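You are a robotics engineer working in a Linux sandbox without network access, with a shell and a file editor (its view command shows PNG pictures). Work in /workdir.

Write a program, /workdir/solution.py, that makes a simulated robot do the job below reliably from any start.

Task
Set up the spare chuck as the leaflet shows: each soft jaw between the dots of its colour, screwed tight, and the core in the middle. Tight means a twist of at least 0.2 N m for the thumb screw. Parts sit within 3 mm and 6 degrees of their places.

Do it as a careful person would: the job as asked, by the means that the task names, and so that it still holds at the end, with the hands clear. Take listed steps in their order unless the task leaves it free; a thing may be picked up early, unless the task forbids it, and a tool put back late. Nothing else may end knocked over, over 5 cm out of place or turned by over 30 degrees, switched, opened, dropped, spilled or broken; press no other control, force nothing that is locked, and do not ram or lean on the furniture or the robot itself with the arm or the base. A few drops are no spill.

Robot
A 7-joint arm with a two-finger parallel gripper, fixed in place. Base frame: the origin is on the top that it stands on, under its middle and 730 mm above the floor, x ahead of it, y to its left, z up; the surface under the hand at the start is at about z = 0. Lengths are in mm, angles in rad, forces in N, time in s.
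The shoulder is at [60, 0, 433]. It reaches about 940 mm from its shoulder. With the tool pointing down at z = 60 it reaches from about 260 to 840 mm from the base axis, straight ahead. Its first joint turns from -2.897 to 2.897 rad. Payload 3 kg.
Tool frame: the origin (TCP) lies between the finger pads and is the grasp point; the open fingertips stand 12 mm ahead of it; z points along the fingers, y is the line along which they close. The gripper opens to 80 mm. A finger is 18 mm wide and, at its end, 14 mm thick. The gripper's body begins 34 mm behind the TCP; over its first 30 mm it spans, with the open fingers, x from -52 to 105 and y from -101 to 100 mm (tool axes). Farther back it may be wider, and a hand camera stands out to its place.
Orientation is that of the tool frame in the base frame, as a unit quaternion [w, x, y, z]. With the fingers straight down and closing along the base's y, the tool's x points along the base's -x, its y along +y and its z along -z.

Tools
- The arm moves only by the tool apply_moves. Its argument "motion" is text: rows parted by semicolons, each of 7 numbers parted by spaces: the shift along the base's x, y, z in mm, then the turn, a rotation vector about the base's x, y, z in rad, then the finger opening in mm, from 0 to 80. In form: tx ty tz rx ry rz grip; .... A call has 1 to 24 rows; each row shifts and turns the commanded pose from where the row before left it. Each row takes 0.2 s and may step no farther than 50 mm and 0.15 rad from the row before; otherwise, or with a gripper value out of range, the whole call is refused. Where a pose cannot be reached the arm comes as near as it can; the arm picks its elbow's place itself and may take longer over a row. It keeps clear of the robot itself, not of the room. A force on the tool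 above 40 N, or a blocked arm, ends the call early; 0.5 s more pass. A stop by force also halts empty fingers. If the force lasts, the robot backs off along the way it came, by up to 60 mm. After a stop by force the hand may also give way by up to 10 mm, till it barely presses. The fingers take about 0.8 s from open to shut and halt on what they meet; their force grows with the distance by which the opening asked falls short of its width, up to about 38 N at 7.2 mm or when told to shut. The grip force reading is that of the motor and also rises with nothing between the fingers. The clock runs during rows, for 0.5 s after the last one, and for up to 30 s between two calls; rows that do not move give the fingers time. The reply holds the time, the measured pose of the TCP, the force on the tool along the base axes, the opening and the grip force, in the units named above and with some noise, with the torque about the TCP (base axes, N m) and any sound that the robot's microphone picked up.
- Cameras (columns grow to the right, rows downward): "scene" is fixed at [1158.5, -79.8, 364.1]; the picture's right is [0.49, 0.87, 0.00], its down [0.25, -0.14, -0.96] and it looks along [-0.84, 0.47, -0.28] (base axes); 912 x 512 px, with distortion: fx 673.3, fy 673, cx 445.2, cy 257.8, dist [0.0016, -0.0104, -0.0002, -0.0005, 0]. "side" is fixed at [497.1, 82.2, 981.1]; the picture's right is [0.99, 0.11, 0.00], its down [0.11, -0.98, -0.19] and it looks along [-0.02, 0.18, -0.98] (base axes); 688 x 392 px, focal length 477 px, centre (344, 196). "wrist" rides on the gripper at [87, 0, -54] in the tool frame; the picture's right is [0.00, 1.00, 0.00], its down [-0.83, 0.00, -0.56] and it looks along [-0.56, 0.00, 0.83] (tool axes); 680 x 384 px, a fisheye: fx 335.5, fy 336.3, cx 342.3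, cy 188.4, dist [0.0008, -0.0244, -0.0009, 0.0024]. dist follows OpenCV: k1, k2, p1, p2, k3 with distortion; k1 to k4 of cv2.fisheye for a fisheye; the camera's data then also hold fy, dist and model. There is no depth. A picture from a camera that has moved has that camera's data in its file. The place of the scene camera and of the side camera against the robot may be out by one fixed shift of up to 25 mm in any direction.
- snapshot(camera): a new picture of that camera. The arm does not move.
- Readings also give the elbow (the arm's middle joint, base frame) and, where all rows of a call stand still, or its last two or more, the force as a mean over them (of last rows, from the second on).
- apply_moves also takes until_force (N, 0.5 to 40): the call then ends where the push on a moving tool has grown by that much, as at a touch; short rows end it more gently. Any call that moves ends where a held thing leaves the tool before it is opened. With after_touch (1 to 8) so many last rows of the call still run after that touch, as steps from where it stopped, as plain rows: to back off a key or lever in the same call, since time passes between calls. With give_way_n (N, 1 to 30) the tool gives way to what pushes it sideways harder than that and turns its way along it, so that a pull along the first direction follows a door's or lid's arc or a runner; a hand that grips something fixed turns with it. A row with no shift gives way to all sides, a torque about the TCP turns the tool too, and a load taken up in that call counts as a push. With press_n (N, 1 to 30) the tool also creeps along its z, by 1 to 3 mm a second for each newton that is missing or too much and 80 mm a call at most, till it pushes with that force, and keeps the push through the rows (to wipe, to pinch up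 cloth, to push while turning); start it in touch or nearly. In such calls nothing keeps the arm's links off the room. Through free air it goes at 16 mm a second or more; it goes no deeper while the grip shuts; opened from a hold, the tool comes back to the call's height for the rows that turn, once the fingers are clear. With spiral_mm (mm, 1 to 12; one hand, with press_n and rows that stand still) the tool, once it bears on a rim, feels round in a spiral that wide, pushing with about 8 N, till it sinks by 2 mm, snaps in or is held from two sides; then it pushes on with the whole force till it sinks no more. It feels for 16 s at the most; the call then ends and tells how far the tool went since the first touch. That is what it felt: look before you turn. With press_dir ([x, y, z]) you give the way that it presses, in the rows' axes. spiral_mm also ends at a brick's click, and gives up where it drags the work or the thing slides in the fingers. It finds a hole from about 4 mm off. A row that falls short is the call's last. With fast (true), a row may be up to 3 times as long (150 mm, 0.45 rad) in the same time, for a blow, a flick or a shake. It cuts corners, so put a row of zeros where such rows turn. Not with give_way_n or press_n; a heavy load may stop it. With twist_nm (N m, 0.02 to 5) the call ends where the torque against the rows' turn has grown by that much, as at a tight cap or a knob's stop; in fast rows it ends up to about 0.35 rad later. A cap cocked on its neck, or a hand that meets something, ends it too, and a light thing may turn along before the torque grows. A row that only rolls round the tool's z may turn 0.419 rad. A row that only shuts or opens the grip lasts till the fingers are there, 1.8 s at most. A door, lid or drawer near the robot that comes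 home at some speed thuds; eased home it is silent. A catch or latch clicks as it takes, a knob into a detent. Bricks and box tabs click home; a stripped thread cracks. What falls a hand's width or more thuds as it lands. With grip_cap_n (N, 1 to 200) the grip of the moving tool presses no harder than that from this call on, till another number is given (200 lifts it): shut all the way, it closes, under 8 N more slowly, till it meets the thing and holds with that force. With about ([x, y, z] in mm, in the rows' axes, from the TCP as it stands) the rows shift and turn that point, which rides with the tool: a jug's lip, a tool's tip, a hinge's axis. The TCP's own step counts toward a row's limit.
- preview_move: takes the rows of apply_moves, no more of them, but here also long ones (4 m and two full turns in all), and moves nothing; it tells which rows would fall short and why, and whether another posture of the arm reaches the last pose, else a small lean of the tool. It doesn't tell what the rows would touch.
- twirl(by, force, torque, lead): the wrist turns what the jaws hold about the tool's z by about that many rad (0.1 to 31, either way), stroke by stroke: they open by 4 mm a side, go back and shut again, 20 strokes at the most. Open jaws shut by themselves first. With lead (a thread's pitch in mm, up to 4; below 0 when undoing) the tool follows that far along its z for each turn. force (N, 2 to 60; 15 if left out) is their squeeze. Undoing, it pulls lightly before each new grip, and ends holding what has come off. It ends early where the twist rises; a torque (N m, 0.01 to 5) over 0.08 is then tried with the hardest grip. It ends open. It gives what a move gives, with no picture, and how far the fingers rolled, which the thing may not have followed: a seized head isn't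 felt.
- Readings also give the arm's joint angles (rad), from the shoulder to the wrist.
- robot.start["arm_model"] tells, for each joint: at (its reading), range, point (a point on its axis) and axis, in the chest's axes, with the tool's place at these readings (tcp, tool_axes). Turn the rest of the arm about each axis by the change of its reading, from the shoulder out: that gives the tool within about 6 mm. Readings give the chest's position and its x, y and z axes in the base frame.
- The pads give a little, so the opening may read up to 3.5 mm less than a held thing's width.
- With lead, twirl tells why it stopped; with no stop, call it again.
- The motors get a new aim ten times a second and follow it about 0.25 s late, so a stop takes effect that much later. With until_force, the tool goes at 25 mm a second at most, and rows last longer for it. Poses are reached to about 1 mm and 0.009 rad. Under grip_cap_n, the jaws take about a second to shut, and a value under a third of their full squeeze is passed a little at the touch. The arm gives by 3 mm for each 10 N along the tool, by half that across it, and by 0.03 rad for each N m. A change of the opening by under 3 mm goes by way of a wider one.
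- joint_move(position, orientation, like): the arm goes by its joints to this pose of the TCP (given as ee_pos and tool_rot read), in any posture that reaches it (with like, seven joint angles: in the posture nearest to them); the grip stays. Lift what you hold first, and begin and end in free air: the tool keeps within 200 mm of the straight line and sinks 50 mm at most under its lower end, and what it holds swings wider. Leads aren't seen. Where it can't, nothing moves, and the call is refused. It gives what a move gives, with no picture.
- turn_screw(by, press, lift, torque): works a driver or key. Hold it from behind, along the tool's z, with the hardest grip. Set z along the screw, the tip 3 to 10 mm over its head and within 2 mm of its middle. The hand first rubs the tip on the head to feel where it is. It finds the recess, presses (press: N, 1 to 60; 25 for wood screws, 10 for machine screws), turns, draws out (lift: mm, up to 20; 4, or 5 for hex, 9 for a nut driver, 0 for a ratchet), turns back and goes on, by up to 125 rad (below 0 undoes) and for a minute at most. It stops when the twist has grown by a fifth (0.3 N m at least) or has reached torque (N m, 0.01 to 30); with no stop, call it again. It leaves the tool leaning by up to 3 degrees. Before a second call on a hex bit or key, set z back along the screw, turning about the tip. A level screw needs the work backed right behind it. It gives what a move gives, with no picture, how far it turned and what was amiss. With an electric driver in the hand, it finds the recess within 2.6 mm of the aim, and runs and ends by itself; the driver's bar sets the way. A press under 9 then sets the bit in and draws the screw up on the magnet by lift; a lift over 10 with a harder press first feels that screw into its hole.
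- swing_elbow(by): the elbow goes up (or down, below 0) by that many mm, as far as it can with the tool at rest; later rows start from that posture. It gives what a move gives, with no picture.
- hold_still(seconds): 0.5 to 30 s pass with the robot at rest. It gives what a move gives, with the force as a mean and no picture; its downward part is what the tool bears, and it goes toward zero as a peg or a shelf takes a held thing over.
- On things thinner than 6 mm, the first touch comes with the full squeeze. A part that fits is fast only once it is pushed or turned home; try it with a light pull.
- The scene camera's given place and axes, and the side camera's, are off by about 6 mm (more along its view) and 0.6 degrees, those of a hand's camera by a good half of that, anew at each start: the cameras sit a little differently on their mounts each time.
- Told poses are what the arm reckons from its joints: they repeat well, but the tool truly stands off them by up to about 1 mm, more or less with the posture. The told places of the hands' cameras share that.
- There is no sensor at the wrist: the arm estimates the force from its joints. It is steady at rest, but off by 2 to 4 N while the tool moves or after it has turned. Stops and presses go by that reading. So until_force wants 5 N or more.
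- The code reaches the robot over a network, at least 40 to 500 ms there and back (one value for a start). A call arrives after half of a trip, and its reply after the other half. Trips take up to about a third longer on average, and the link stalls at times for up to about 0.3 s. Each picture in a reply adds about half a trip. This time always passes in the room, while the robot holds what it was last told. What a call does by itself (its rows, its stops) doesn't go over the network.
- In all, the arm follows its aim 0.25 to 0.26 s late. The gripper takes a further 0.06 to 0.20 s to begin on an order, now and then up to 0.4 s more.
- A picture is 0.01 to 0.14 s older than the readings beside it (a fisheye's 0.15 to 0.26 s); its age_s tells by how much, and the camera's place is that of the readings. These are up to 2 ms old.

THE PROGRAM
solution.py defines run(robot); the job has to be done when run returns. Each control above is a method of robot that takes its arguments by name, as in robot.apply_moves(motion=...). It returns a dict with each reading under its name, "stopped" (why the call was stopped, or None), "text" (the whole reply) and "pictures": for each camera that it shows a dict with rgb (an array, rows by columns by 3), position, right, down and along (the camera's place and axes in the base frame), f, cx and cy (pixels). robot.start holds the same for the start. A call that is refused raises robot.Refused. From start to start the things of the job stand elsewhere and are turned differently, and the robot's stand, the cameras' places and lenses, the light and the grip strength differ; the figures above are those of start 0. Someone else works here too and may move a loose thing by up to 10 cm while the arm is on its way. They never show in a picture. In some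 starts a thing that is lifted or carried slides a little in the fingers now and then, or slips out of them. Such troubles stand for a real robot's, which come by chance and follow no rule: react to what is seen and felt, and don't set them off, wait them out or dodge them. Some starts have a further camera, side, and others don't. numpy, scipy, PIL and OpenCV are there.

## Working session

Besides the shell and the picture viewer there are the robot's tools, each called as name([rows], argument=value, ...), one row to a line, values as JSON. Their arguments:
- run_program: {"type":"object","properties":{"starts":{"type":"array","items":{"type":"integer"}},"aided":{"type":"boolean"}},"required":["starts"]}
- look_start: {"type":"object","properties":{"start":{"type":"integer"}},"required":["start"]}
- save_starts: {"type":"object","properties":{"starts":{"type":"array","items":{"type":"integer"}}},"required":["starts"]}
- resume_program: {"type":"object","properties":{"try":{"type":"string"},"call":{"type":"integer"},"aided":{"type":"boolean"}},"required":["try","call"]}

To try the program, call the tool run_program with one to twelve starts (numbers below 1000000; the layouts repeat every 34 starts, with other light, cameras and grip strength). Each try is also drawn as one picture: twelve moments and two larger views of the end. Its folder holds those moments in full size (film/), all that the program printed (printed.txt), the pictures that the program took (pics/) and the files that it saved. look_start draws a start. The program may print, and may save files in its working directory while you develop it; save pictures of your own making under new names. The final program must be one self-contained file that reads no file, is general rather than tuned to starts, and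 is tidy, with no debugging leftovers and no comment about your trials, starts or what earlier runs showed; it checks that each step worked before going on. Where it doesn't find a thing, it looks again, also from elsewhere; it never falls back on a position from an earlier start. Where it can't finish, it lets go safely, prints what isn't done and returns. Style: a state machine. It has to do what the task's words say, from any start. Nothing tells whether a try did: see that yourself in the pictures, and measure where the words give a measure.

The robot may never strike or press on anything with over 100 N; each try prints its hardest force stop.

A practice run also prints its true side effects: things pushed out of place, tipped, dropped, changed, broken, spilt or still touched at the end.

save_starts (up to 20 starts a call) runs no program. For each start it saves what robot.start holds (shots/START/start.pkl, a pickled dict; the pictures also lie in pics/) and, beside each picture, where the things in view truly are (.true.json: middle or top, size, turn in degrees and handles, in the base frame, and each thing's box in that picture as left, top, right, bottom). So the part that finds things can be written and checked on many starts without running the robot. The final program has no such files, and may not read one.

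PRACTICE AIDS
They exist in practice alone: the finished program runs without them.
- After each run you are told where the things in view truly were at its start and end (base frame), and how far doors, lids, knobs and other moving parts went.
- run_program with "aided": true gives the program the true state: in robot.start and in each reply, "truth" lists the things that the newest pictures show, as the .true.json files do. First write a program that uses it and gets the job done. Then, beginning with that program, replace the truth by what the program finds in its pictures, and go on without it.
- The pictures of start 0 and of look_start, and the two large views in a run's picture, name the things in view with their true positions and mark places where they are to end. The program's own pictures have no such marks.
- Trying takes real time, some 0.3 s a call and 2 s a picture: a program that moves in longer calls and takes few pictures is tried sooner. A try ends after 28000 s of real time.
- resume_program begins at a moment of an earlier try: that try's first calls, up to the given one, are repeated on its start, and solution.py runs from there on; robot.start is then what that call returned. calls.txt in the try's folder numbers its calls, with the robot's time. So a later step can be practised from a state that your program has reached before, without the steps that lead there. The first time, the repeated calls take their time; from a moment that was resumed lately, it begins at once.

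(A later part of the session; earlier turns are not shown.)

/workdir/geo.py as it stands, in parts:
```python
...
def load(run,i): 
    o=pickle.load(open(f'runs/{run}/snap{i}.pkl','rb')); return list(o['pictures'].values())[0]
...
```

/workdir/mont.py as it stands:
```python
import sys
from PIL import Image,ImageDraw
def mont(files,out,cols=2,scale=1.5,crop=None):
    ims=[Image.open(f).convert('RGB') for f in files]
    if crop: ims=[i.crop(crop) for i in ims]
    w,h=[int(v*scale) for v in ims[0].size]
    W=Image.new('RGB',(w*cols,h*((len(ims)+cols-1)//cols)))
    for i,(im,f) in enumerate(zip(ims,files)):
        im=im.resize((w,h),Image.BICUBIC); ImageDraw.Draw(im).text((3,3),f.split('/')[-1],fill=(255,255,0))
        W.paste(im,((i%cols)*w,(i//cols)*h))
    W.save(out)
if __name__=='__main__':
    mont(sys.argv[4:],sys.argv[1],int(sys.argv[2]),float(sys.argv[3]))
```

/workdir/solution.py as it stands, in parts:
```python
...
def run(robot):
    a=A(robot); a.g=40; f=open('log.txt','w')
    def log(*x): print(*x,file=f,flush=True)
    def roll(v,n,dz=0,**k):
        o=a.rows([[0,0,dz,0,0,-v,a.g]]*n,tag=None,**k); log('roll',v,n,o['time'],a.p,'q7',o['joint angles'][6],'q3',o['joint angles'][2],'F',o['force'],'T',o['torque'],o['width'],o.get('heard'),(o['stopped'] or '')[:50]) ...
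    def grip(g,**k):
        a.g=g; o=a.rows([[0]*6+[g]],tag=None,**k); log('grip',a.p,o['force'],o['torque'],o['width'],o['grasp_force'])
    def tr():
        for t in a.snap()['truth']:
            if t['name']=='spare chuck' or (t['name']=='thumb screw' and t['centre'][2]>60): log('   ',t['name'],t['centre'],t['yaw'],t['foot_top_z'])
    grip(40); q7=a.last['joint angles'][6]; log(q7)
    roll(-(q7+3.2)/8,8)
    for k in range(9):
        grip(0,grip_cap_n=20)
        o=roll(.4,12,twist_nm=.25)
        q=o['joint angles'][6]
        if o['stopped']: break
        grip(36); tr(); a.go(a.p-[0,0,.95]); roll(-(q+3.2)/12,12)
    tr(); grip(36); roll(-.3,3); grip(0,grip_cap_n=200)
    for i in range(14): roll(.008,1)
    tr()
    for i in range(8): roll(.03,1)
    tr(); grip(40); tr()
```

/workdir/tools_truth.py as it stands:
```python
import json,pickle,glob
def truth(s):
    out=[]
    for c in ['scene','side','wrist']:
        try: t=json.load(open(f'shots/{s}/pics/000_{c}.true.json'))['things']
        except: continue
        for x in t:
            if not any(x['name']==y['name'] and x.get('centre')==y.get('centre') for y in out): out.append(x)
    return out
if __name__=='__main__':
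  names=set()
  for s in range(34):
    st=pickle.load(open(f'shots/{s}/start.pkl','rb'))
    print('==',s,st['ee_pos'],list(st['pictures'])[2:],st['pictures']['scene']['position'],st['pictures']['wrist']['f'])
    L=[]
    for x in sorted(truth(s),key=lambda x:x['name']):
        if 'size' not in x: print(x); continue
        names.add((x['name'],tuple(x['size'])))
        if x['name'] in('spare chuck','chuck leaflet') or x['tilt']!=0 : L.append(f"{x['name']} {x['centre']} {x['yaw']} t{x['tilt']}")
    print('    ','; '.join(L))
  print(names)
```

View /workdir/start0/pics/000_scene.png

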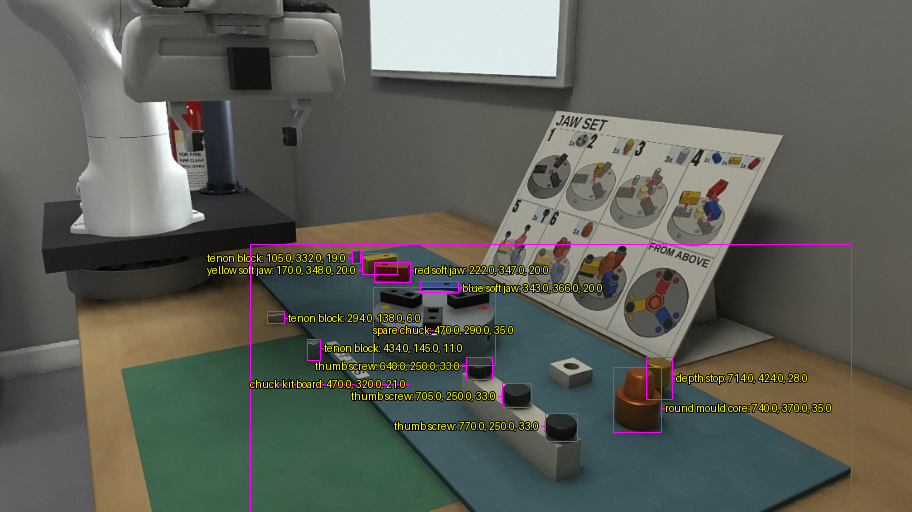

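resume_program(try="005_start0", call=81, aided=true)

```text
start 0: the program crashed; ended at 100 s after 2 calls; force stops 0; side effects: none; picture: runs/008_start0/film.png
truly, at the start (base frame, mm): depth stop middle [714.0, 424.0, 28.0], turned 119.0 degrees; tenon block middle [434.0, 145.0, 11.0], turned -151.0 degrees; red soft jaw middle [222.0, 347.0, 20.0], turned -126.0 degrees; tenon block middle [105.0, 332.0, 19.0], turned -16.0 degrees; yellow soft jaw middle [170.0, 348.0, 20.0], turned 90.0 degrees; tenon block middle [294.0, 138.0, 6.0], turned -10.0 degrees; blue soft jaw middle [343.0, 366.0, 20.0], turned 67.0 degrees; round mould core middle [740.0, 370.0, 35.0], turned 0.0 degrees; thumb screw middle [640.0, 250.0, 33.0], turned 0.0 degrees; thumb screw middle [705.0, 250.0, 33.0], turned 0.0 degrees; thumb screw middle [770.0, 250.0, 33.0], turned 0.0 degrees; spare chuck middle [470.0, 290.0, 35.0], turned 0.0 degrees; chuck kit board middle [470.0, 320.0, 21.0], turned 0.0 degrees
truly, at the end (base frame, mm): depth stop middle [471.0, 290.0, 52.0], turned 119.0 degrees; tenon block middle [503.0, 271.0, 63.0], turned 150.0 degrees; red soft jaw middle [222.0, 347.0, 20.0], turned -126.0 degrees; tenon block middle [470.0, 327.0, 63.0], turned 0.0 degrees; yellow soft jaw middle [170.0, 348.0, 20.0], turned 90.0 degrees; tenon block middle [294.0, 138.0, 6.0], turned -10.0 degrees; blue soft jaw middle [513.0, 265.0, 74.0], turned -31.0 degrees; round mould core middle [740.0, 370.0, 35.0], turned 0.0 degrees; thumb screw middle [523.0, 259.0, 84.0], turned -29.0 degrees; thumb screw middle [705.0, 250.0, 33.0], turned 0.0 degrees; thumb screw middle [770.0, 250.0, 33.0], turned 0.0 degrees; spare chuck middle [470.0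, 290.0, 35.0], turned 0.0 degrees; chuck kit board middle [470.0, 320.0, 21.0], turned 0.0 degrees; chuck leaflet middle [455.0, 592.0, 133.0], turned 0.0 degrees
Traceback (most recent call last):
  File "solution.py", line 52, in run
    roll(-(q7+3.2)/8,8)
    ~~~~^^^^^^^^^^^^^^^
  File "solution.py", line 45, in roll
    o=a.rows([[0,0,dz,0,0,-v,a.g]]*n,tag=None,**k); log('roll',v,n,o['time'],a.p,'q7',o['joint angles'][6],'q3',o['joint angles'][2],'F',o['force'],'T',o['torque'],o['width'],o.get('heard'),(o['stopped'] or '')[:50]); return o
  File "solution.py", line 19, in rows
    o=s.up(s.r.apply_moves(motion=';'.join(rows[i:i+24]),**k),tag)
           ~~~~~~~~~~~~~~~^^^^^^^^^^^^^^^^^^^^^^^^^^^^^^^^^^^
Refused: row 1 steps farther than a row can; nothing moved
```

```bash
cd /workdir && python3 tab.py; python3 -c "
import pickle
s=pickle.load(open('shots/0/start.pkl','rb'))
for k,v in s.items():
    if k not in('pictures','text'): print(k,v)
for n,c in s['pictures'].items(): print(n,{k:v for k,v in c.items() if k!='rgb'})
"
```

```text
0 base (-410, -290) 0 b-127,76 D244,134[r779] r-248,57 C270,80[r774] T-36,-145 T-365,42 T-176,-152t90[r272] y-300,58
1 base (430, -230) 90 b-171,41 D312,136 r-235,58 C270,80 T97,124 T-112,7 T-342,90[r836] S237,-24[r282] y-300,58[r785]
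2 no chuck [] [([210.0, -250.0, 33.0], -180.0), ([159.0, -267.0, 33.0], 81.0), ([80.0, -250.0, 33.0], -180.0)]
2 base (320, -290) -180 b-156,43 D106,168 r-235,58 C270,80 T-349,83[r766] T-286,6 T-334,50 S221,-23[r285] y-300,58
3 base (-410, -290) 0 b-170,58 D132,-94 r-235,58 C259,69[r759] T-272,-122[r217] T-229,121 T-125,42 y-345,40
4 base (-410, -290) 0 b-175,45 D328,99[r834] r-235,58 C270,80[r774] T-97,64 T19,126 T-397,-63[r227] y-371,42
5 base (-410, -290) 0 b-170,58 D-133,-56 r-215,77 C270,80[r774] T-106,-103 T-111,54 T-245,-98[r253] y-368,68
6 base (-410, -290) 0 b-170,58 D123,125 r-255,69 C270,80[r774] T-252,-21 T-207,79 T-35,106 y-381,73
7 no chuck [] [([640.0, 250.0, 33.0], 0.0), ([705.0, 250.0, 33.0], 0.0), ([770.0, 250.0, 33.0], 0.0)]
7 base (-410, -290) 0 b-150,65 D129,77 r-236,73 C284,93[r793] T-105,-64 T-65,136 T-381,-43[r249] y-368,65
8 base (-410, -290) 0 b-154,43 D-65,-120 r-243,39 C270,80[r774] T-120,165 T-25,99 T-369,-10[r283] y-300,58
9 base (-410, -290) 0 b-152,46 D90,156 r-235,58 C270,80[r774] T-240,-151t90[r220] T-167,154 T-197,-27 y-394,70
10 base (-410, -290) 0 b-163,72 D138,-104 r-219,53 C270,80[r774] T133,34 T-69,154 T-330,144 S168,-24t1 y-335,67
11 base (-410, -290) 0 b-177,49 D132,-98 r-235,58 C276,67[r773] T-357,-1[r294] T-57,-105 T-147,-18 S295,-59t5[r742] y-391,60
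12 base (-460, -240) 0 b-157,57 D108,135 r-235,58 C285,74[r808] T-283,-42[r266] T-237,173 T-244,-148[r235] y-361,63
13 base (-410, -290) 0 b-170,58 D217,174[r780] r-235,58 C270,80[r774] T-159,-149[r288] T-380,-34[r258] T-271,-74[r257] S380,-64t180[r822] y-337,40
14 base (-410, -290) 0 b-177,53 D-63,136 r-235,58 C270,80[r774] T132,98 T-222,146 T-341,-15[r284] S240,-58t4 y-398,60
15 base (-410, -290) 0 b-170,58 D120,122 r-237,71 C270,80[r774] T-396,-68[r222] T-150,-153t90[r294] T-57,150 y-395,49
16 base (-410, -290) 0 b-170,58 D4,162 r-247,52 C270,80[r774] T-324,149 T-279,-25[r296] T-364,130 S380,-80t180[r817] y-342,66
17 no chuck [] [([740.0, 150.0, 33.0], 0.0), ([805.0, 150.0, 33.0], 0.0), ([870.0, 150.0, 33.0], 0.0)]
18 base (-410, -290) 0 b-170,58 D393,-42[r840] r-235,58 C270,80[r774] T-113,-146 T-244,147 T-251,-60[r280] S156,-23t2 y-300,58
19 base (287, -247) 135 b-155,49 D185,40 r-220,56 C269,80 T-120,-104 T42,119 T-70,128 y-377,62
20 no chuck [] [([740.0, 150.0, 33.0], 0.0), ([805.0, 150.0, 33.0], 0.0), ([857.0, 167.0, 33.0], -67.0)]
21 base (430, -230) 90 b-170,58 D341,127 r-250,40 C255,79 T-97,-17 T-103,91 T-288,-104 S221,-58t5[r271] y-336,53[r817]
22 base (-510, -90) 0 b-147,47 D201,146[r749] r-235,58 C257,71[r784] T-305,-111[r206] T-97,-24 T-207,169 S225,-174t76 y-289,45[r259]
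23 base (430, -230) 90 b-142,48 D351,30[r272] r-242,41 C251,83 T148,-109 T-178,114 T-384,-65[r831] y-347,45[r824]
24 base (287, -247) 135 b-152,73 D332,52 r-235,59 C269,80 T-350,-11 T-261,135 T-204,-147 y-390,57[r742]
25 base (287, -247) 135 b-134,71 D202,83 r-245,54 C269,80 T-129,168 T-180,-18 T-368,71 y-301,59
26 base (-410, -290) 0 b-170,58 D304,165[r847] r-229,69 C262,99[r776] T104,-109 T-70,-140 T-286,-149[r188] S294,-23t1[r753] y-300,58
27 base (-410, -290) 0 b-169,57 D256,13 r-235,58 C270,80[r774] T-396,54 T-295,0 T-239,108 S317,-56t5[r764] y-300,58
28 base (430, -230) 90 b-139,58 D96,125 r-242,69 C279,60 T141,-123 T-182,-73 T-58,176 S186,-24 y-341,69[r827]
29 base (-410, -290) 0 b-140,48 D183,47 r-235,58 C270,80[r774] T-319,-82[r227] T-113,177 T-217,159 S306,-22t5[r765] y-385,67
30 base (380, -230) 90 b-170,58 D103,137 r-235,58 C260,63 T106,32 T-365,-119[r753] T-23,108 S254,-23t1[r242] y-320,41[r751]
31 base (-510, -190) 0 b-170,58 D-14,120 r-239,51 C270,80[r825] T-168,-104 T-87,136 T-238,-57 S290,-58t3[r811] y-322,46
32 no chuck [] [([740.0, 150.0, 33.0], 0.0), ([805.0, 150.0, 33.0], 0.0), ([874.0, 133.0, 33.0], 19.0)]
33 base (-510, -190) 0 b-170,58 D143,-88 r-235,58 C270,80[r825] T-187,116 T-193,143 T-128,45 S87,-42t180 y-320,43
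stopped None
time 0.0
ee_pos [491.0, 69.4, 275.8]
tool_rot [0.0, 0.0, 1.0, 0.0]
force [0.0, 0.0, 0.0]
torque [0.0, 0.0, 0.0]
width 80.2
grasp_force 0.0
joint angles [0.119, -0.059, 0.042, 2.601, 0.005, 0.6, 0.157]
elbow [123.0, 11.0, 752.9]
chest position [-0.2, -0.1, 433.0]
chest axes [[1.0, -0.0004, 0.0], [0.0004, 1.0, 0.0], [0.0, 0.0, 1.0]]
arm_model {'at': [0.11851, -0.05899, 0.04189, 2.60054, 0.00436, 0.60074, 0.15691], 'range': [[-2.86234, 2.86234], [-1.72788, 1.72788], [-2.86234, 2.86234], [0.10472, 3.03687], [-2.86234, 2.86234], [-0.57596, 3.12414], [-3.64774, 2.07694]], 'point': [[60.0, 0.0, 0.0], [60.0, 0.0, 0.0], [41.5, -2.2, 315.5], [122.8, 11.0, 320.3], [404.2, 55.8, 50.0], [404.2, 55.8, 50.0], [491.0, 69.5, -57.0]], 'axis': [[0.0, 0.0, 1.0], [-0.1182, 0.993, 0.0], [-0.0586, -0.007, 0.9983], [-0.1596, 0.9872, -0.0025], [0.5578, 0.0881, -0.8253], [-0.156, 0.9878, 0.0], [-0.0007, -0.0001, -1.0]], 'slides': [False, False, False, False, False, False, False], 'tcp': [491.0, 69.5, -157.0], 'tool_axes': [[-1.0, 0.0002, 0.0007], [0.0002, 1.0, -0.0001], [-0.0007, -0.0001, -1.0]]}
scene {'position': array([1158.5,  -79.8,  364.1]), 'right': array([0.4852, 0.8744, 0.    ]), 'down': array([ 0.2456, -0.1363, -0.9597]), 'along': array([-0.8392,  0.4656, -0.2809]), 'f': 673.3, 'cx': 445.2, 'cy': 257.8, 'fy': 673.0, 'dist': array([ 0.0016, -0.0104, -0.0002, -0.0005,  0.    ]), 'model': 'radial', 'age_s': 0.112}
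wrist {'position': array([404.5,  69.7, 329.1]), 'right': array([-5.e-04,  1.e+00,  9.e-04]), 'down': array([ 8.275e-01, -2.000e-04,  5.615e-01]), 'along': array([ 0.5615,  0.0011, -0.8275]), 'f': 335.5, 'cx': 342.3, 'cy': 188.4, 'fy': 336.3, 'dist': array([ 0.0008, -0.0244, -0.0009,  0.0024]), 'model': 'fisheye', 'age_s': 0.236}
side {'position': array([497.1,  82.2, 981.1]), 'right': array([0.9935, 0.1138, 0.    ]), 'down': array([ 0.1118, -0.9762, -0.1859]), 'along': array([-0.0212,  0.1847, -0.9826]), 'f': 477.1, 'cx': 344.0, 'cy': 196.0, 'age_s': 0.087}
```

```bash
cd /workdir && sed -i 's|roll(-(q7+3.2)/8,8)|roll(-(q7+3.2)/14,14)|; s|roll(-(q+3.2)/12,12)|roll(-(q+3.2)/14,14)|' solution.py && tail -n 14 solution.py
```

```text
            if t['name']=='spare chuck' or (t['name']=='thumb screw' and t['centre'][2]>60): log('   ',t['name'],t['centre'],t['yaw'],t['foot_top_z'])
    grip(40); q7=a.last['joint angles'][6]; log(q7)
    roll(-(q7+3.2)/14,14)
    for k in range(9):
        grip(0,grip_cap_n=20)
        o=roll(.4,12,twist_nm=.25)
        q=o['joint angles'][6]
        if o['stopped']: break
        grip(36); tr(); a.go(a.p-[0,0,.95]); roll(-(q+3.2)/14,14)
    tr(); grip(36); roll(-.3,3); grip(0,grip_cap_n=200)
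    for i in range(14): roll(.008,1)
    tr()
    for i in range(8): roll(.03,1)
    tr(); grip(40); tr()
```

resume_program(try="005_start0", call=81, aided=true)

```text
start 0: the program ran to its end; ended at 210 s after 82 calls; force stops 1, the hardest at 40 N; side effects: none; picture: runs/009_start0/film.png
truly, at the start (base frame, mm): depth stop middle [714.0, 424.0, 28.0], turned 119.0 degrees; tenon block middle [434.0, 145.0, 11.0], turned -151.0 degrees; red soft jaw middle [222.0, 347.0, 20.0], turned -126.0 degrees; tenon block middle [105.0, 332.0, 19.0], turned -16.0 degrees; yellow soft jaw middle [170.0, 348.0, 20.0], turned 90.0 degrees; tenon block middle [294.0, 138.0, 6.0], turned -10.0 degrees; blue soft jaw middle [343.0, 366.0, 20.0], turned 67.0 degrees; round mould core middle [740.0, 370.0, 35.0], turned 0.0 degrees; thumb screw middle [640.0, 250.0, 33.0], turned 0.0 degrees; thumb screw middle [705.0, 250.0, 33.0], turned 0.0 degrees; thumb screw middle [770.0, 250.0, 33.0], turned 0.0 degrees; spare chuck middle [470.0, 290.0, 35.0], turned 0.0 degrees; chuck kit board middle [470.0, 320.0, 21.0], turned 0.0 degrees
truly, at the end (base frame, mm): red soft jaw middle [222.0, 347.0, 20.0], turned -126.0 degrees; tenon block middle [471.0, 327.0, 63.0], turned 0.0 degrees; yellow soft jaw middle [170.0, 348.0, 20.0], turned 90.0 degrees; tenon block middle [294.0, 138.0, 6.0], turned -10.0 degrees; blue soft jaw middle [513.0, 264.0, 74.0], turned -33.0 degrees; round mould core middle [740.0, 370.0, 35.0], turned 0.0 degrees; thumb screw middle [523.0, 259.0, 77.0], turned -64.0 degrees; thumb screw middle [705.0, 250.0, 33.0], turned 0.0 degrees; thumb screw middle [770.0, 250.0, 33.0], turned 0.0 degrees; spare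 chuck middle [471.0, 290.0, 35.0], turned 0.0 degrees; chuck kit board middle [470.0, 320.0, 21.0], turned 0.0 degrees; chuck leaflet middle [455.0, 592.0, 133.0], turned 0.0 degrees
```

```bash
cd /workdir && cat runs/009_start0/log.txt | cut -c1-230
```

```text
grip [524.  259.5 103.5] [-0.9, -1.2, -0.1] [0.18, -0.14, 0.07] 40.3 0.1
1.042
roll -0.303 14 103.0 [523.3 259.2 103.1] q7 -2.541 q3 0.702 F [-5.5, 1.3, -5.0] T [-0.01, 0.24, 0.08] 40.3 None 
grip [523.1 259.7 103. ] [-7.2, 1.4, -4.8] [0.01, 0.33, 0.06] 24.7 17.6
roll 0.4 12 107.5 [522.7 259.7 102.1] q7 1.463 q3 -0.094 F [2.2, 0.2, 6.6] T [0.09, -0.43, -0.19] 24.7 None 
grip [523.5 259.  103.3] [4.7, -0.8, 5.7] [0.08, -0.42, -0.16] 35.7 0.1
    thumb screw [523.0, 259.0, 84.0] 55.0 [60.0, 108.0]
    spare chuck [470.0, 290.0, 35.0] 0.0 [8.0, 62.0]
roll -0.3330714285714286 14 113.2 [523.7 259.2 102.2] q7 -2.402 q3 0.688 F [-0.3, 2.5, 0.3] T [-0.23, -0.03, -0.02] 35.7 None 
grip [523.4 259.5 102.4] [-1.9, 2.9, 1.6] [-0.09, -0.02, 0.0] 24.7 18.4
roll 0.4 12 117.5 [523.  259.4 101.5] q7 1.59 q3 -0.105 F [1.1, -1.6, 4.6] T [0.23, -0.49, -0.13] 24.7 None 
grip [523.9 258.8 102.3] [4.4, -2.7, 4.1] [0.14, -0.52, -0.11] 35.7 0.0
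    thumb screw [523.0, 259.0, 83.0] 141.0 [59.0, 107.0]
    spare chuck [470.0, 290.0, 35.0] 0.0 [8.0, 62.0]
roll -0.34214285714285714 14 123.3 [524.2 258.5 101.6] q7 -2.395 q3 0.7 F [-1.0, -0.9, 0.5] T [0.01, -0.02, -0.17] 35.7 None 
grip [523.2 259.4 101.5] [-4.0, -0.2, 0.2] [-0.03, -0.08, -0.17] 24.7 17.9
roll 0.4 12 128.8 [523.  259.7 100.6] q7 1.614 q3 -0.105 F [4.2, -0.9, 3.9] T [0.3, -0.52, 0.07] 24.7 None 
grip [523.7 259.1 102. ] [6.7, -2.1, 6.0] [0.19, -0.49, 0.06] 35.7 0.0
    thumb screw [523.0, 259.0, 82.0] -134.0 [58.0, 106.0]
    spare chuck [470.0, 290.0, 35.0] 0.0 [8.0, 62.0]
roll -0.34385714285714286 14 134.2 [523.5 259.5 100.7] q7 -2.4 q3 0.7 F [1.7, 0.9, -0.8] T [-0.2, 0.22, 0.07] 35.7 None 
grip [523.6 259.7 100.7] [0.4, 0.0, 0.9] [-0.06, 0.07, 0.04] 24.7 18.6
roll 0.4 12 139.0 [523.  259.6  99.8] q7 1.602 q3 -0.103 F [3.8, -0.5, 3.9] T [0.28, -0.56, -0.13] 24.7 None 
grip [523.9 259.1 100.8] [4.7, -2.4, 2.9] [0.28, -0.67, -0.15] 35.7 0.1
    thumb screw [523.0, 259.0, 81.0] -49.0 [57.0, 105.0]
    spare chuck [470.0, 290.0, 35.0] 0.0 [8.0, 62.0]
roll -0.343 14 144.2 [524.2 258.7  99.8] q7 -2.398 q3 0.698 F [-0.2, 0.3, -0.3] T [0.1, 0.06, 0.02] 35.7 None 
grip [523.4 259.5  99.8] [-0.1, 0.7, -0.5] [0.13, 0.1, 0.03] 24.7 18.1
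roll 0.4 12 148.6 [522.9 259.8  98.8] q7 1.604 q3 -0.101 F [5.0, -1.5, 4.9] T [0.0, -0.47, -0.09] 24.7 None 
grip [523.9 259.3 100.1] [5.9, -3.4, 5.5] [0.05, -0.57, -0.15] 35.7 0.2
    thumb screw [523.0, 259.0, 80.0] 35.0 [56.0, 104.0]
    spare chuck [470.0, 290.0, 35.0] 0.0 [8.0, 62.0]
roll -0.34314285714285714 14 153.8 [523.7 259.4  98.6] q7 -2.393 q3 0.712 F [-0.5, -0.3, -0.3] T [-0.12, -0.25, -0.05] 35.7 None 
grip [523.6 259.9  98.9] [-0.7, -0.7, 0.2] [0.0, -0.22, -0.05] 24.7 18.5
roll 0.4 12 158.9 [522.8 260.2  98.2] q7 1.616 q3 -0.091 F [5.0, 0.7, 5.4] T [0.16, -0.21, 0.01] 24.7 None 
grip [523.9 259.3  99.2] [6.7, -1.6, 4.6] [0.08, -0.27, 0.0] 35.7 0.0
    thumb screw [523.0, 259.0, 79.0] 120.0 [55.0, 103.0]
    spare chuck [471.0, 290.0, 35.0] 0.0 [8.0, 62.0]
roll -0.34400000000000003 14 164.1 [523.9 258.7  98.4] q7 -2.414 q3 0.709 F [0.8, 1.9, 2.5] T [-0.22, 0.04, 0.1] 35.7 None 
grip [524.  259.8  98.2] [2.5, 4.6, 0.6] [-0.15, 0.05, 0.14] 24.7 18.3
roll 0.4 12 168.5 [523.1 259.6  98.1] q7 1.616 q3 -0.07 F [1.9, -3.6, 4.0] T [0.2, -0.32, -0.11] 24.7 None 
grip [524.  259.1  98.2] [4.0, -2.7, 3.9] [0.2, -0.52, -0.09] 35.7 0.0
    thumb screw [523.0, 259.0, 78.0] -150.0 [54.0, 102.0]
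    spare chuck [471.0, 290.0, 35.0] 0.0 [8.0, 62.0]
roll -0.34400000000000003 14 174.3 [524.1 261.1  98.2] q7 -2.29 q3 0.7 F [-0.5, -0.4, -1.0] T [-0.12, 0.07, -0.07] 35.7 None stopped in row 14: the force on the tool passed it
grip [524.7 260.1  98.1] [1.2, -3.9, 0.6] [-0.19, 0.22, -0.02] 24.7 18.7
roll 0.4 12 178.8 [523.1 260.3  98.3] q7 1.698 q3 -0.093 F [3.2, -7.1, 4.8] T [0.54, -0.51, -0.06] 24.7 None 
grip [524.4 260.7  98. ] [5.9, -2.6, 4.0] [0.49, -0.47, -0.17] 35.7 0.0
    thumb screw [523.0, 259.0, 77.0] -50.0 [53.0, 101.0]
    spare chuck [471.0, 290.0, 35.0] 0.0 [8.0, 62.0]
roll -0.3498571428571428 14 184.0 [524.6 260.8  98. ] q7 -2.384 q3 0.71 F [1.6, 0.1, 0.9] T [0.15, 0.1, -0.25] 35.7 None 
grip [524.4 260.2  98.1] [2.2, -1.6, 1.5] [0.08, 0.07, 0.01] 24.7 18.0
roll 0.4 12 187.4 [523.5 258.8  98. ] q7 -1.072 q3 0.511 F [1.1, 1.3, -0.2] T [0.04, -0.26, 0.14] 24.7 None stopped in row 5: the torque grew by the amount as
    thumb screw [523.0, 259.0, 77.0] -63.0 [53.0, 101.0]
    spare chuck [471.0, 290.0, 35.0] 0.0 [8.0, 62.0]
grip [523.9 258.5  97.9] [0.3, -0.3, 0.7] [0.18, -0.18, 0.16] 35.7 0.1
roll -0.3 3 190.1 [523.8 258.7  98.1] q7 -1.89 q3 0.649 F [1.1, 1.1, 1.8] T [0.16, -0.17, 0.21] 35.7 None 
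grip [524.1 259.2  98.3] [1.1, 4.5, 0.3] [0.03, -0.35, 0.47] 24.3 37.7
roll 0.008 1 191.9 [524.  259.2  98.3] q7 -1.873 q3 0.642 F [2.0, 4.1, 0.9] T [0.17, -0.21, 0.46] 24.3 None 
roll 0.008 1 192.7 [524.  259.2  98.3] q7 -1.869 q3 0.642 F [2.0, 4.5, 0.9] T [-0.02, -0.34, 0.34] 24.3 None 
roll 0.008 1 193.4 [523.9 259.2  98.3] q7 -1.864 q3 0.641 F [2.3, 5.0, -0.4] T [0.12, -0.31, 0.44] 24.3 None 
roll 0.008 1 194.2 [523.8 259.2  98.2] q7 -1.854 q3 0.639 F [1.5, 3.3, 0.1] T [0.32, -0.32, 0.37] 24.3 None 
roll 0.008 1 195.0 [523.7 259.2  98.3] q7 -1.845 q3 0.637 F [2.5, 3.3, -0.4] T [0.37, -0.3, 0.47] 24.3 None 
roll 0.008 1 195.8 [523.6 259.1  98.2] q7 -1.841 q3 0.637 F [-0.3, 2.8, -0.1] T [0.61, -0.23, 0.41] 24.3 None 
roll 0.008 1 196.6 [523.6 259.1  98.2] q7 -1.834 q3 0.635 F [0.4, 4.4, -0.2] T [0.43, -0.23, 0.43] 24.3 None 
roll 0.008 1 197.4 [523.5 258.9  98.1] q7 -1.826 q3 0.635 F [-1.4, 2.0, -0.4] T [0.38, -0.21, 0.57] 24.3 None 
roll 0.008 1 198.2 [523.6 258.9  98.1] q7 -1.819 q3 0.634 F [-1.8, 1.2, -0.9] T [0.49, -0.19, 0.6] 24.3 None 
roll 0.008 1 198.9 [523.6 258.9  98.1] q7 -1.819 q3 0.634 F [-1.5, 1.3, -0.9] T [0.35, -0.18, 0.61] 24.3 None 
roll 0.008 1 199.7 [523.6 258.8  98.1] q7 -1.806 q3 0.632 F [4.6, 3.1, -1.7] T [0.33, -0.2, 0.54] 24.3 None 
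roll 0.008 1 200.4 [523.6 258.8  98.1] q7 -1.798 q3 0.628 F [-1.8, -1.4, 2.7] T [0.34, -0.11, 0.48] 24.3 None 
roll 0.008 1 201.2 [523.6 258.7  98.1] q7 -1.787 q3 0.628 F [-2.8, -3.3, 14.1] T [0.08, -0.19, 0.55] 24.3 None 
roll 0.008 1 202.0 [523.5 258.7  98.1] q7 -1.785 q3 0.628 F [0.5, -0.4, 6.4] T [0.12, -0.17, 0.36] 24.3 None 
    thumb screw [523.0, 259.0, 77.0] -64.0 [53.0, 101.0]
    spare chuck [471.0, 290.0, 35.0] 0.0 [8.0, 62.0]
roll 0.03 1 202.9 [523.5 258.6  98.1] q7 -1.754 q3 0.621 F [0.7, 0.3, -0.5] T [0.14, -0.16, 0.6] 24.3 None 
roll 0.03 1 203.7 [523.5 258.6  98.1] q7 -1.742 q3 0.625 F [1.7, 2.3, -0.2] T [0.04, -0.09, 0.52] 24.3 None 
roll 0.03 1 204.4 [523.8 258.4  98.1] q7 -1.716 q3 0.621 F [-0.6, 1.2, 0.2] T [0.26, -0.09, 0.59] 24.3 None 
roll 0.03 1 205.2 [523.7 258.4  98.1] q7 -1.679 q3 0.611 F [0.3, 1.9, 0.6] T [-0.18, -0.07, 0.6] 24.3 None 
roll 0.03 1 206.0 [523.7 258.4  98.1] q7 -1.656 q3 0.607 F [0.0, 0.5, 0.9] T [0.19, -0.17, 0.54] 24.3 None 
roll 0.03 1 206.8 [523.6 258.4  98.1] q7 -1.63 q3 0.604 F [1.3, 0.2, 0.1] T [-0.34, 0.07, 0.47] 24.3 None 
roll 0.03 1 207.5 [523.5 258.4  98.1] q7 -1.597 q3 0.599 F [-0.2, 0.9, -0.3] T [0.1, -0.17, 0.39] 24.3 None 
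roll 0.03 1 208.3 [523.5 258.4  98.1] q7 -1.573 q3 0.593 F [1.0, -0.2, 0.6] T [-0.19, 0.08, 0.27] 24.3 None 
    thumb screw [523.0, 259.0, 77.0] -65.0 [53.0, 101.0]
    spare chuck [471.0, 290.0, 35.0] 0.0 [8.0, 62.0]
grip [523.4 258.4  98.1] [0.7, -0.1, 0.3] [-0.03, -0.03, 0.23] 40.3 0.0
    thumb screw [523.0, 259.0, 77.0] -64.0 [53.0, 101.0]
    spare chuck [471.0, 290.0, 35.0] 0.0 [8.0, 62.0]
```

```bash
cd /workdir && ls runs/004_start0/pics | head -40 | tr '\n' ' '; python3 - <<'E'
import pickle,numpy as np
from tools_truth import *
print({tuple(pickle.load(open(f'shots/{s}/start.pkl','rb'))['chest position']) for s in range(34)})
for s in (0,13,20,22):
    for x in truth(s):
        if x.get('tilt') or (s==0 and 'screw' not in x['name']): print(s,{k:v for k,v in x.items() if k not in('box',)})
E
python3 mont.py pics/m.png 2 1.2 $(ls runs/004_start0/pics/*wrist.png | sed -n '2p;5p;9p;11p;13p;15p')
```

```text
000_scene.json 000_scene.png 000_side.json 000_side.png 000_wrist.json 000_wrist.png 003_wrist.json 003_wrist.png 020_wrist.json 020_wrist.png 023_wrist.json 023_wrist.png 027_wrist.json 027_wrist.png 030_wrist.json 030_wrist.png 034_wrist.json 034_wrist.png 037_wrist.json 037_wrist.png 042_wrist.json 042_wrist.png 046_wrist.json 046_wrist.png 048_wrist.json 048_wrist.png 049_scene.json 049_scene.png 060_wrist.json 060_wrist.png 063_wrist.json 063_wrist.png 065_wrist.json 065_wrist.png 066_scene.json 066_scene.png 080_wrist.json 080_wrist.png 083_wrist.json 083_wrist.png {(0.2, -0.2, 432.8), (0.1, 0.1, 433.0), (0.1, -0.0, 432.9), (0.1, 0.1, 433.1), (-0.1, 0.1, 433.0), (0.2, 0.1, 433.0), (-0.1, -0.2, 433.0), (-0.0, 0.2, 433.0), (-0.0, -0.1, 433.0), (-0.2, -0.1, 433.0), (0.0, -0.1, 433.1), (-0.1, 0.0, 433.3), (-0.1, -0.1, 433.0), (-0.1, -0.1, 433.1), (0.1, -0.1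, 433.0), (0.0, -0.0, 433.0), (0.0, 0.0, 433.1), (-0.1, -0.2, 433.2), (0.1, -0.0, 432.8), (-0.0, 0.2, 433.2), (0.1, -0.0, 433.0), (0.1, -0.1, 432.9), (0.0, 0.0, 432.9), (0.1, 0.0, 433.1), (0.2, 0.0, 433.1), (-0.1, 0.0, 433.1), (-0.0, 0.1, 433.1)}
0 {'name': 'depth stop', 'centre': [714.0, 424.0, 28.0], 'size': [25.0, 25.0, 40.0], 'yaw': 119.0, 'tilt': 0, 'foot_top_z': [8.0, 48.0]}
0 {'name': 'tenon block', 'centre': [434.0, 145.0, 11.0], 'size': [12.0, 12.0, 22.0], 'yaw': -151.0, 'tilt': 0, 'foot_top_z': [0.0, 22.0]}
0 {'name': 'red soft jaw', 'centre': [222.0, 347.0, 20.0], 'size': [54.0, 26.0, 24.0], 'yaw': -126.0, 'tilt': 0, 'foot_top_z': [8.0, 32.0]}
0 {'name': 'tenon block', 'centre': [105.0, 332.0, 19.0], 'size': [12.0, 12.0, 22.0], 'yaw': -16.0, 'tilt': 0, 'foot_top_z': [8.0, 30.0]}
0 {'name': 'yellow soft jaw', 'centre': [170.0, 348.0, 20.0], 'size': [54.0, 26.0, 24.0], 'yaw': 90.0, 'tilt': 0, 'foot_top_z': [8.0, 32.0]}
0 {'name': 'tenon block', 'centre': [294.0, 138.0, 6.0], 'size': [12.0, 12.0, 22.0], 'yaw': -10.0, 'tilt': 90, 'foot_top_z': [0.0, 12.0]}
0 {'name': 'blue soft jaw', 'centre': [343.0, 366.0, 20.0], 'size': [54.0, 26.0, 24.0], 'yaw': 67.0, 'tilt': 0, 'foot_top_z': [8.0, 32.0]}
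0 {'name': 'round mould core', 'centre': [740.0, 370.0, 35.0], 'size': [43.0, 43.0, 53.0], 'yaw': 0.0, 'tilt': 0, 'foot_top_z': [8.0, 61.0]}
0 {'name': 'spare chuck', 'centre': [470.0, 290.0, 35.0], 'size': [152.0, 152.0, 54.0], 'yaw': 0.0, 'tilt': 0, 'foot_top_z': [8.0, 62.0]}
0 {'name': 'chuck kit board', 'centre': [470.0, 320.0, 21.0], 'size': [840.0, 320.0, 42.0], 'yaw': 0.0, 'tilt': 0, 'foot_top_z': [0.0, 42.0]}
13 {'name': 'thumb screw', 'centre': [850.0, 226.0, 32.0], 'size': [25.0, 25.0, 48.0], 'yaw': 89.0, 'tilt': 180, 'foot_top_z': [8.0, 56.0]}
20 {'name': 'depth stop', 'centre': [691.0, 14.0, 12.0], 'size': [25.0, 25.0, 40.0], 'yaw': 180.0, 'tilt': 90, 'foot_top_z': [-2.0, 27.0]}
20 {'name': 'tenon block', 'centre': [419.0, 40.0, 6.0], 'size': [12.0, 12.0, 22.0], 'yaw': -178.0, 'tilt': 90, 'foot_top_z': [0.0, 12.0]}
20 {'name': 'thumb screw', 'centre': [857.0, 167.0, 33.0], 'size': [25.0, 25.0, 48.0], 'yaw': -67.0, 'tilt': 1, 'foot_top_z': [9.0, 57.0]}
22 {'name': 'thumb screw', 'centre': [795.0, -84.0, 9.0], 'size': [25.0, 25.0, 48.0], 'yaw': -7.0, 'tilt': 76, 'foot_top_z': [-11.0, 29.0]}
```

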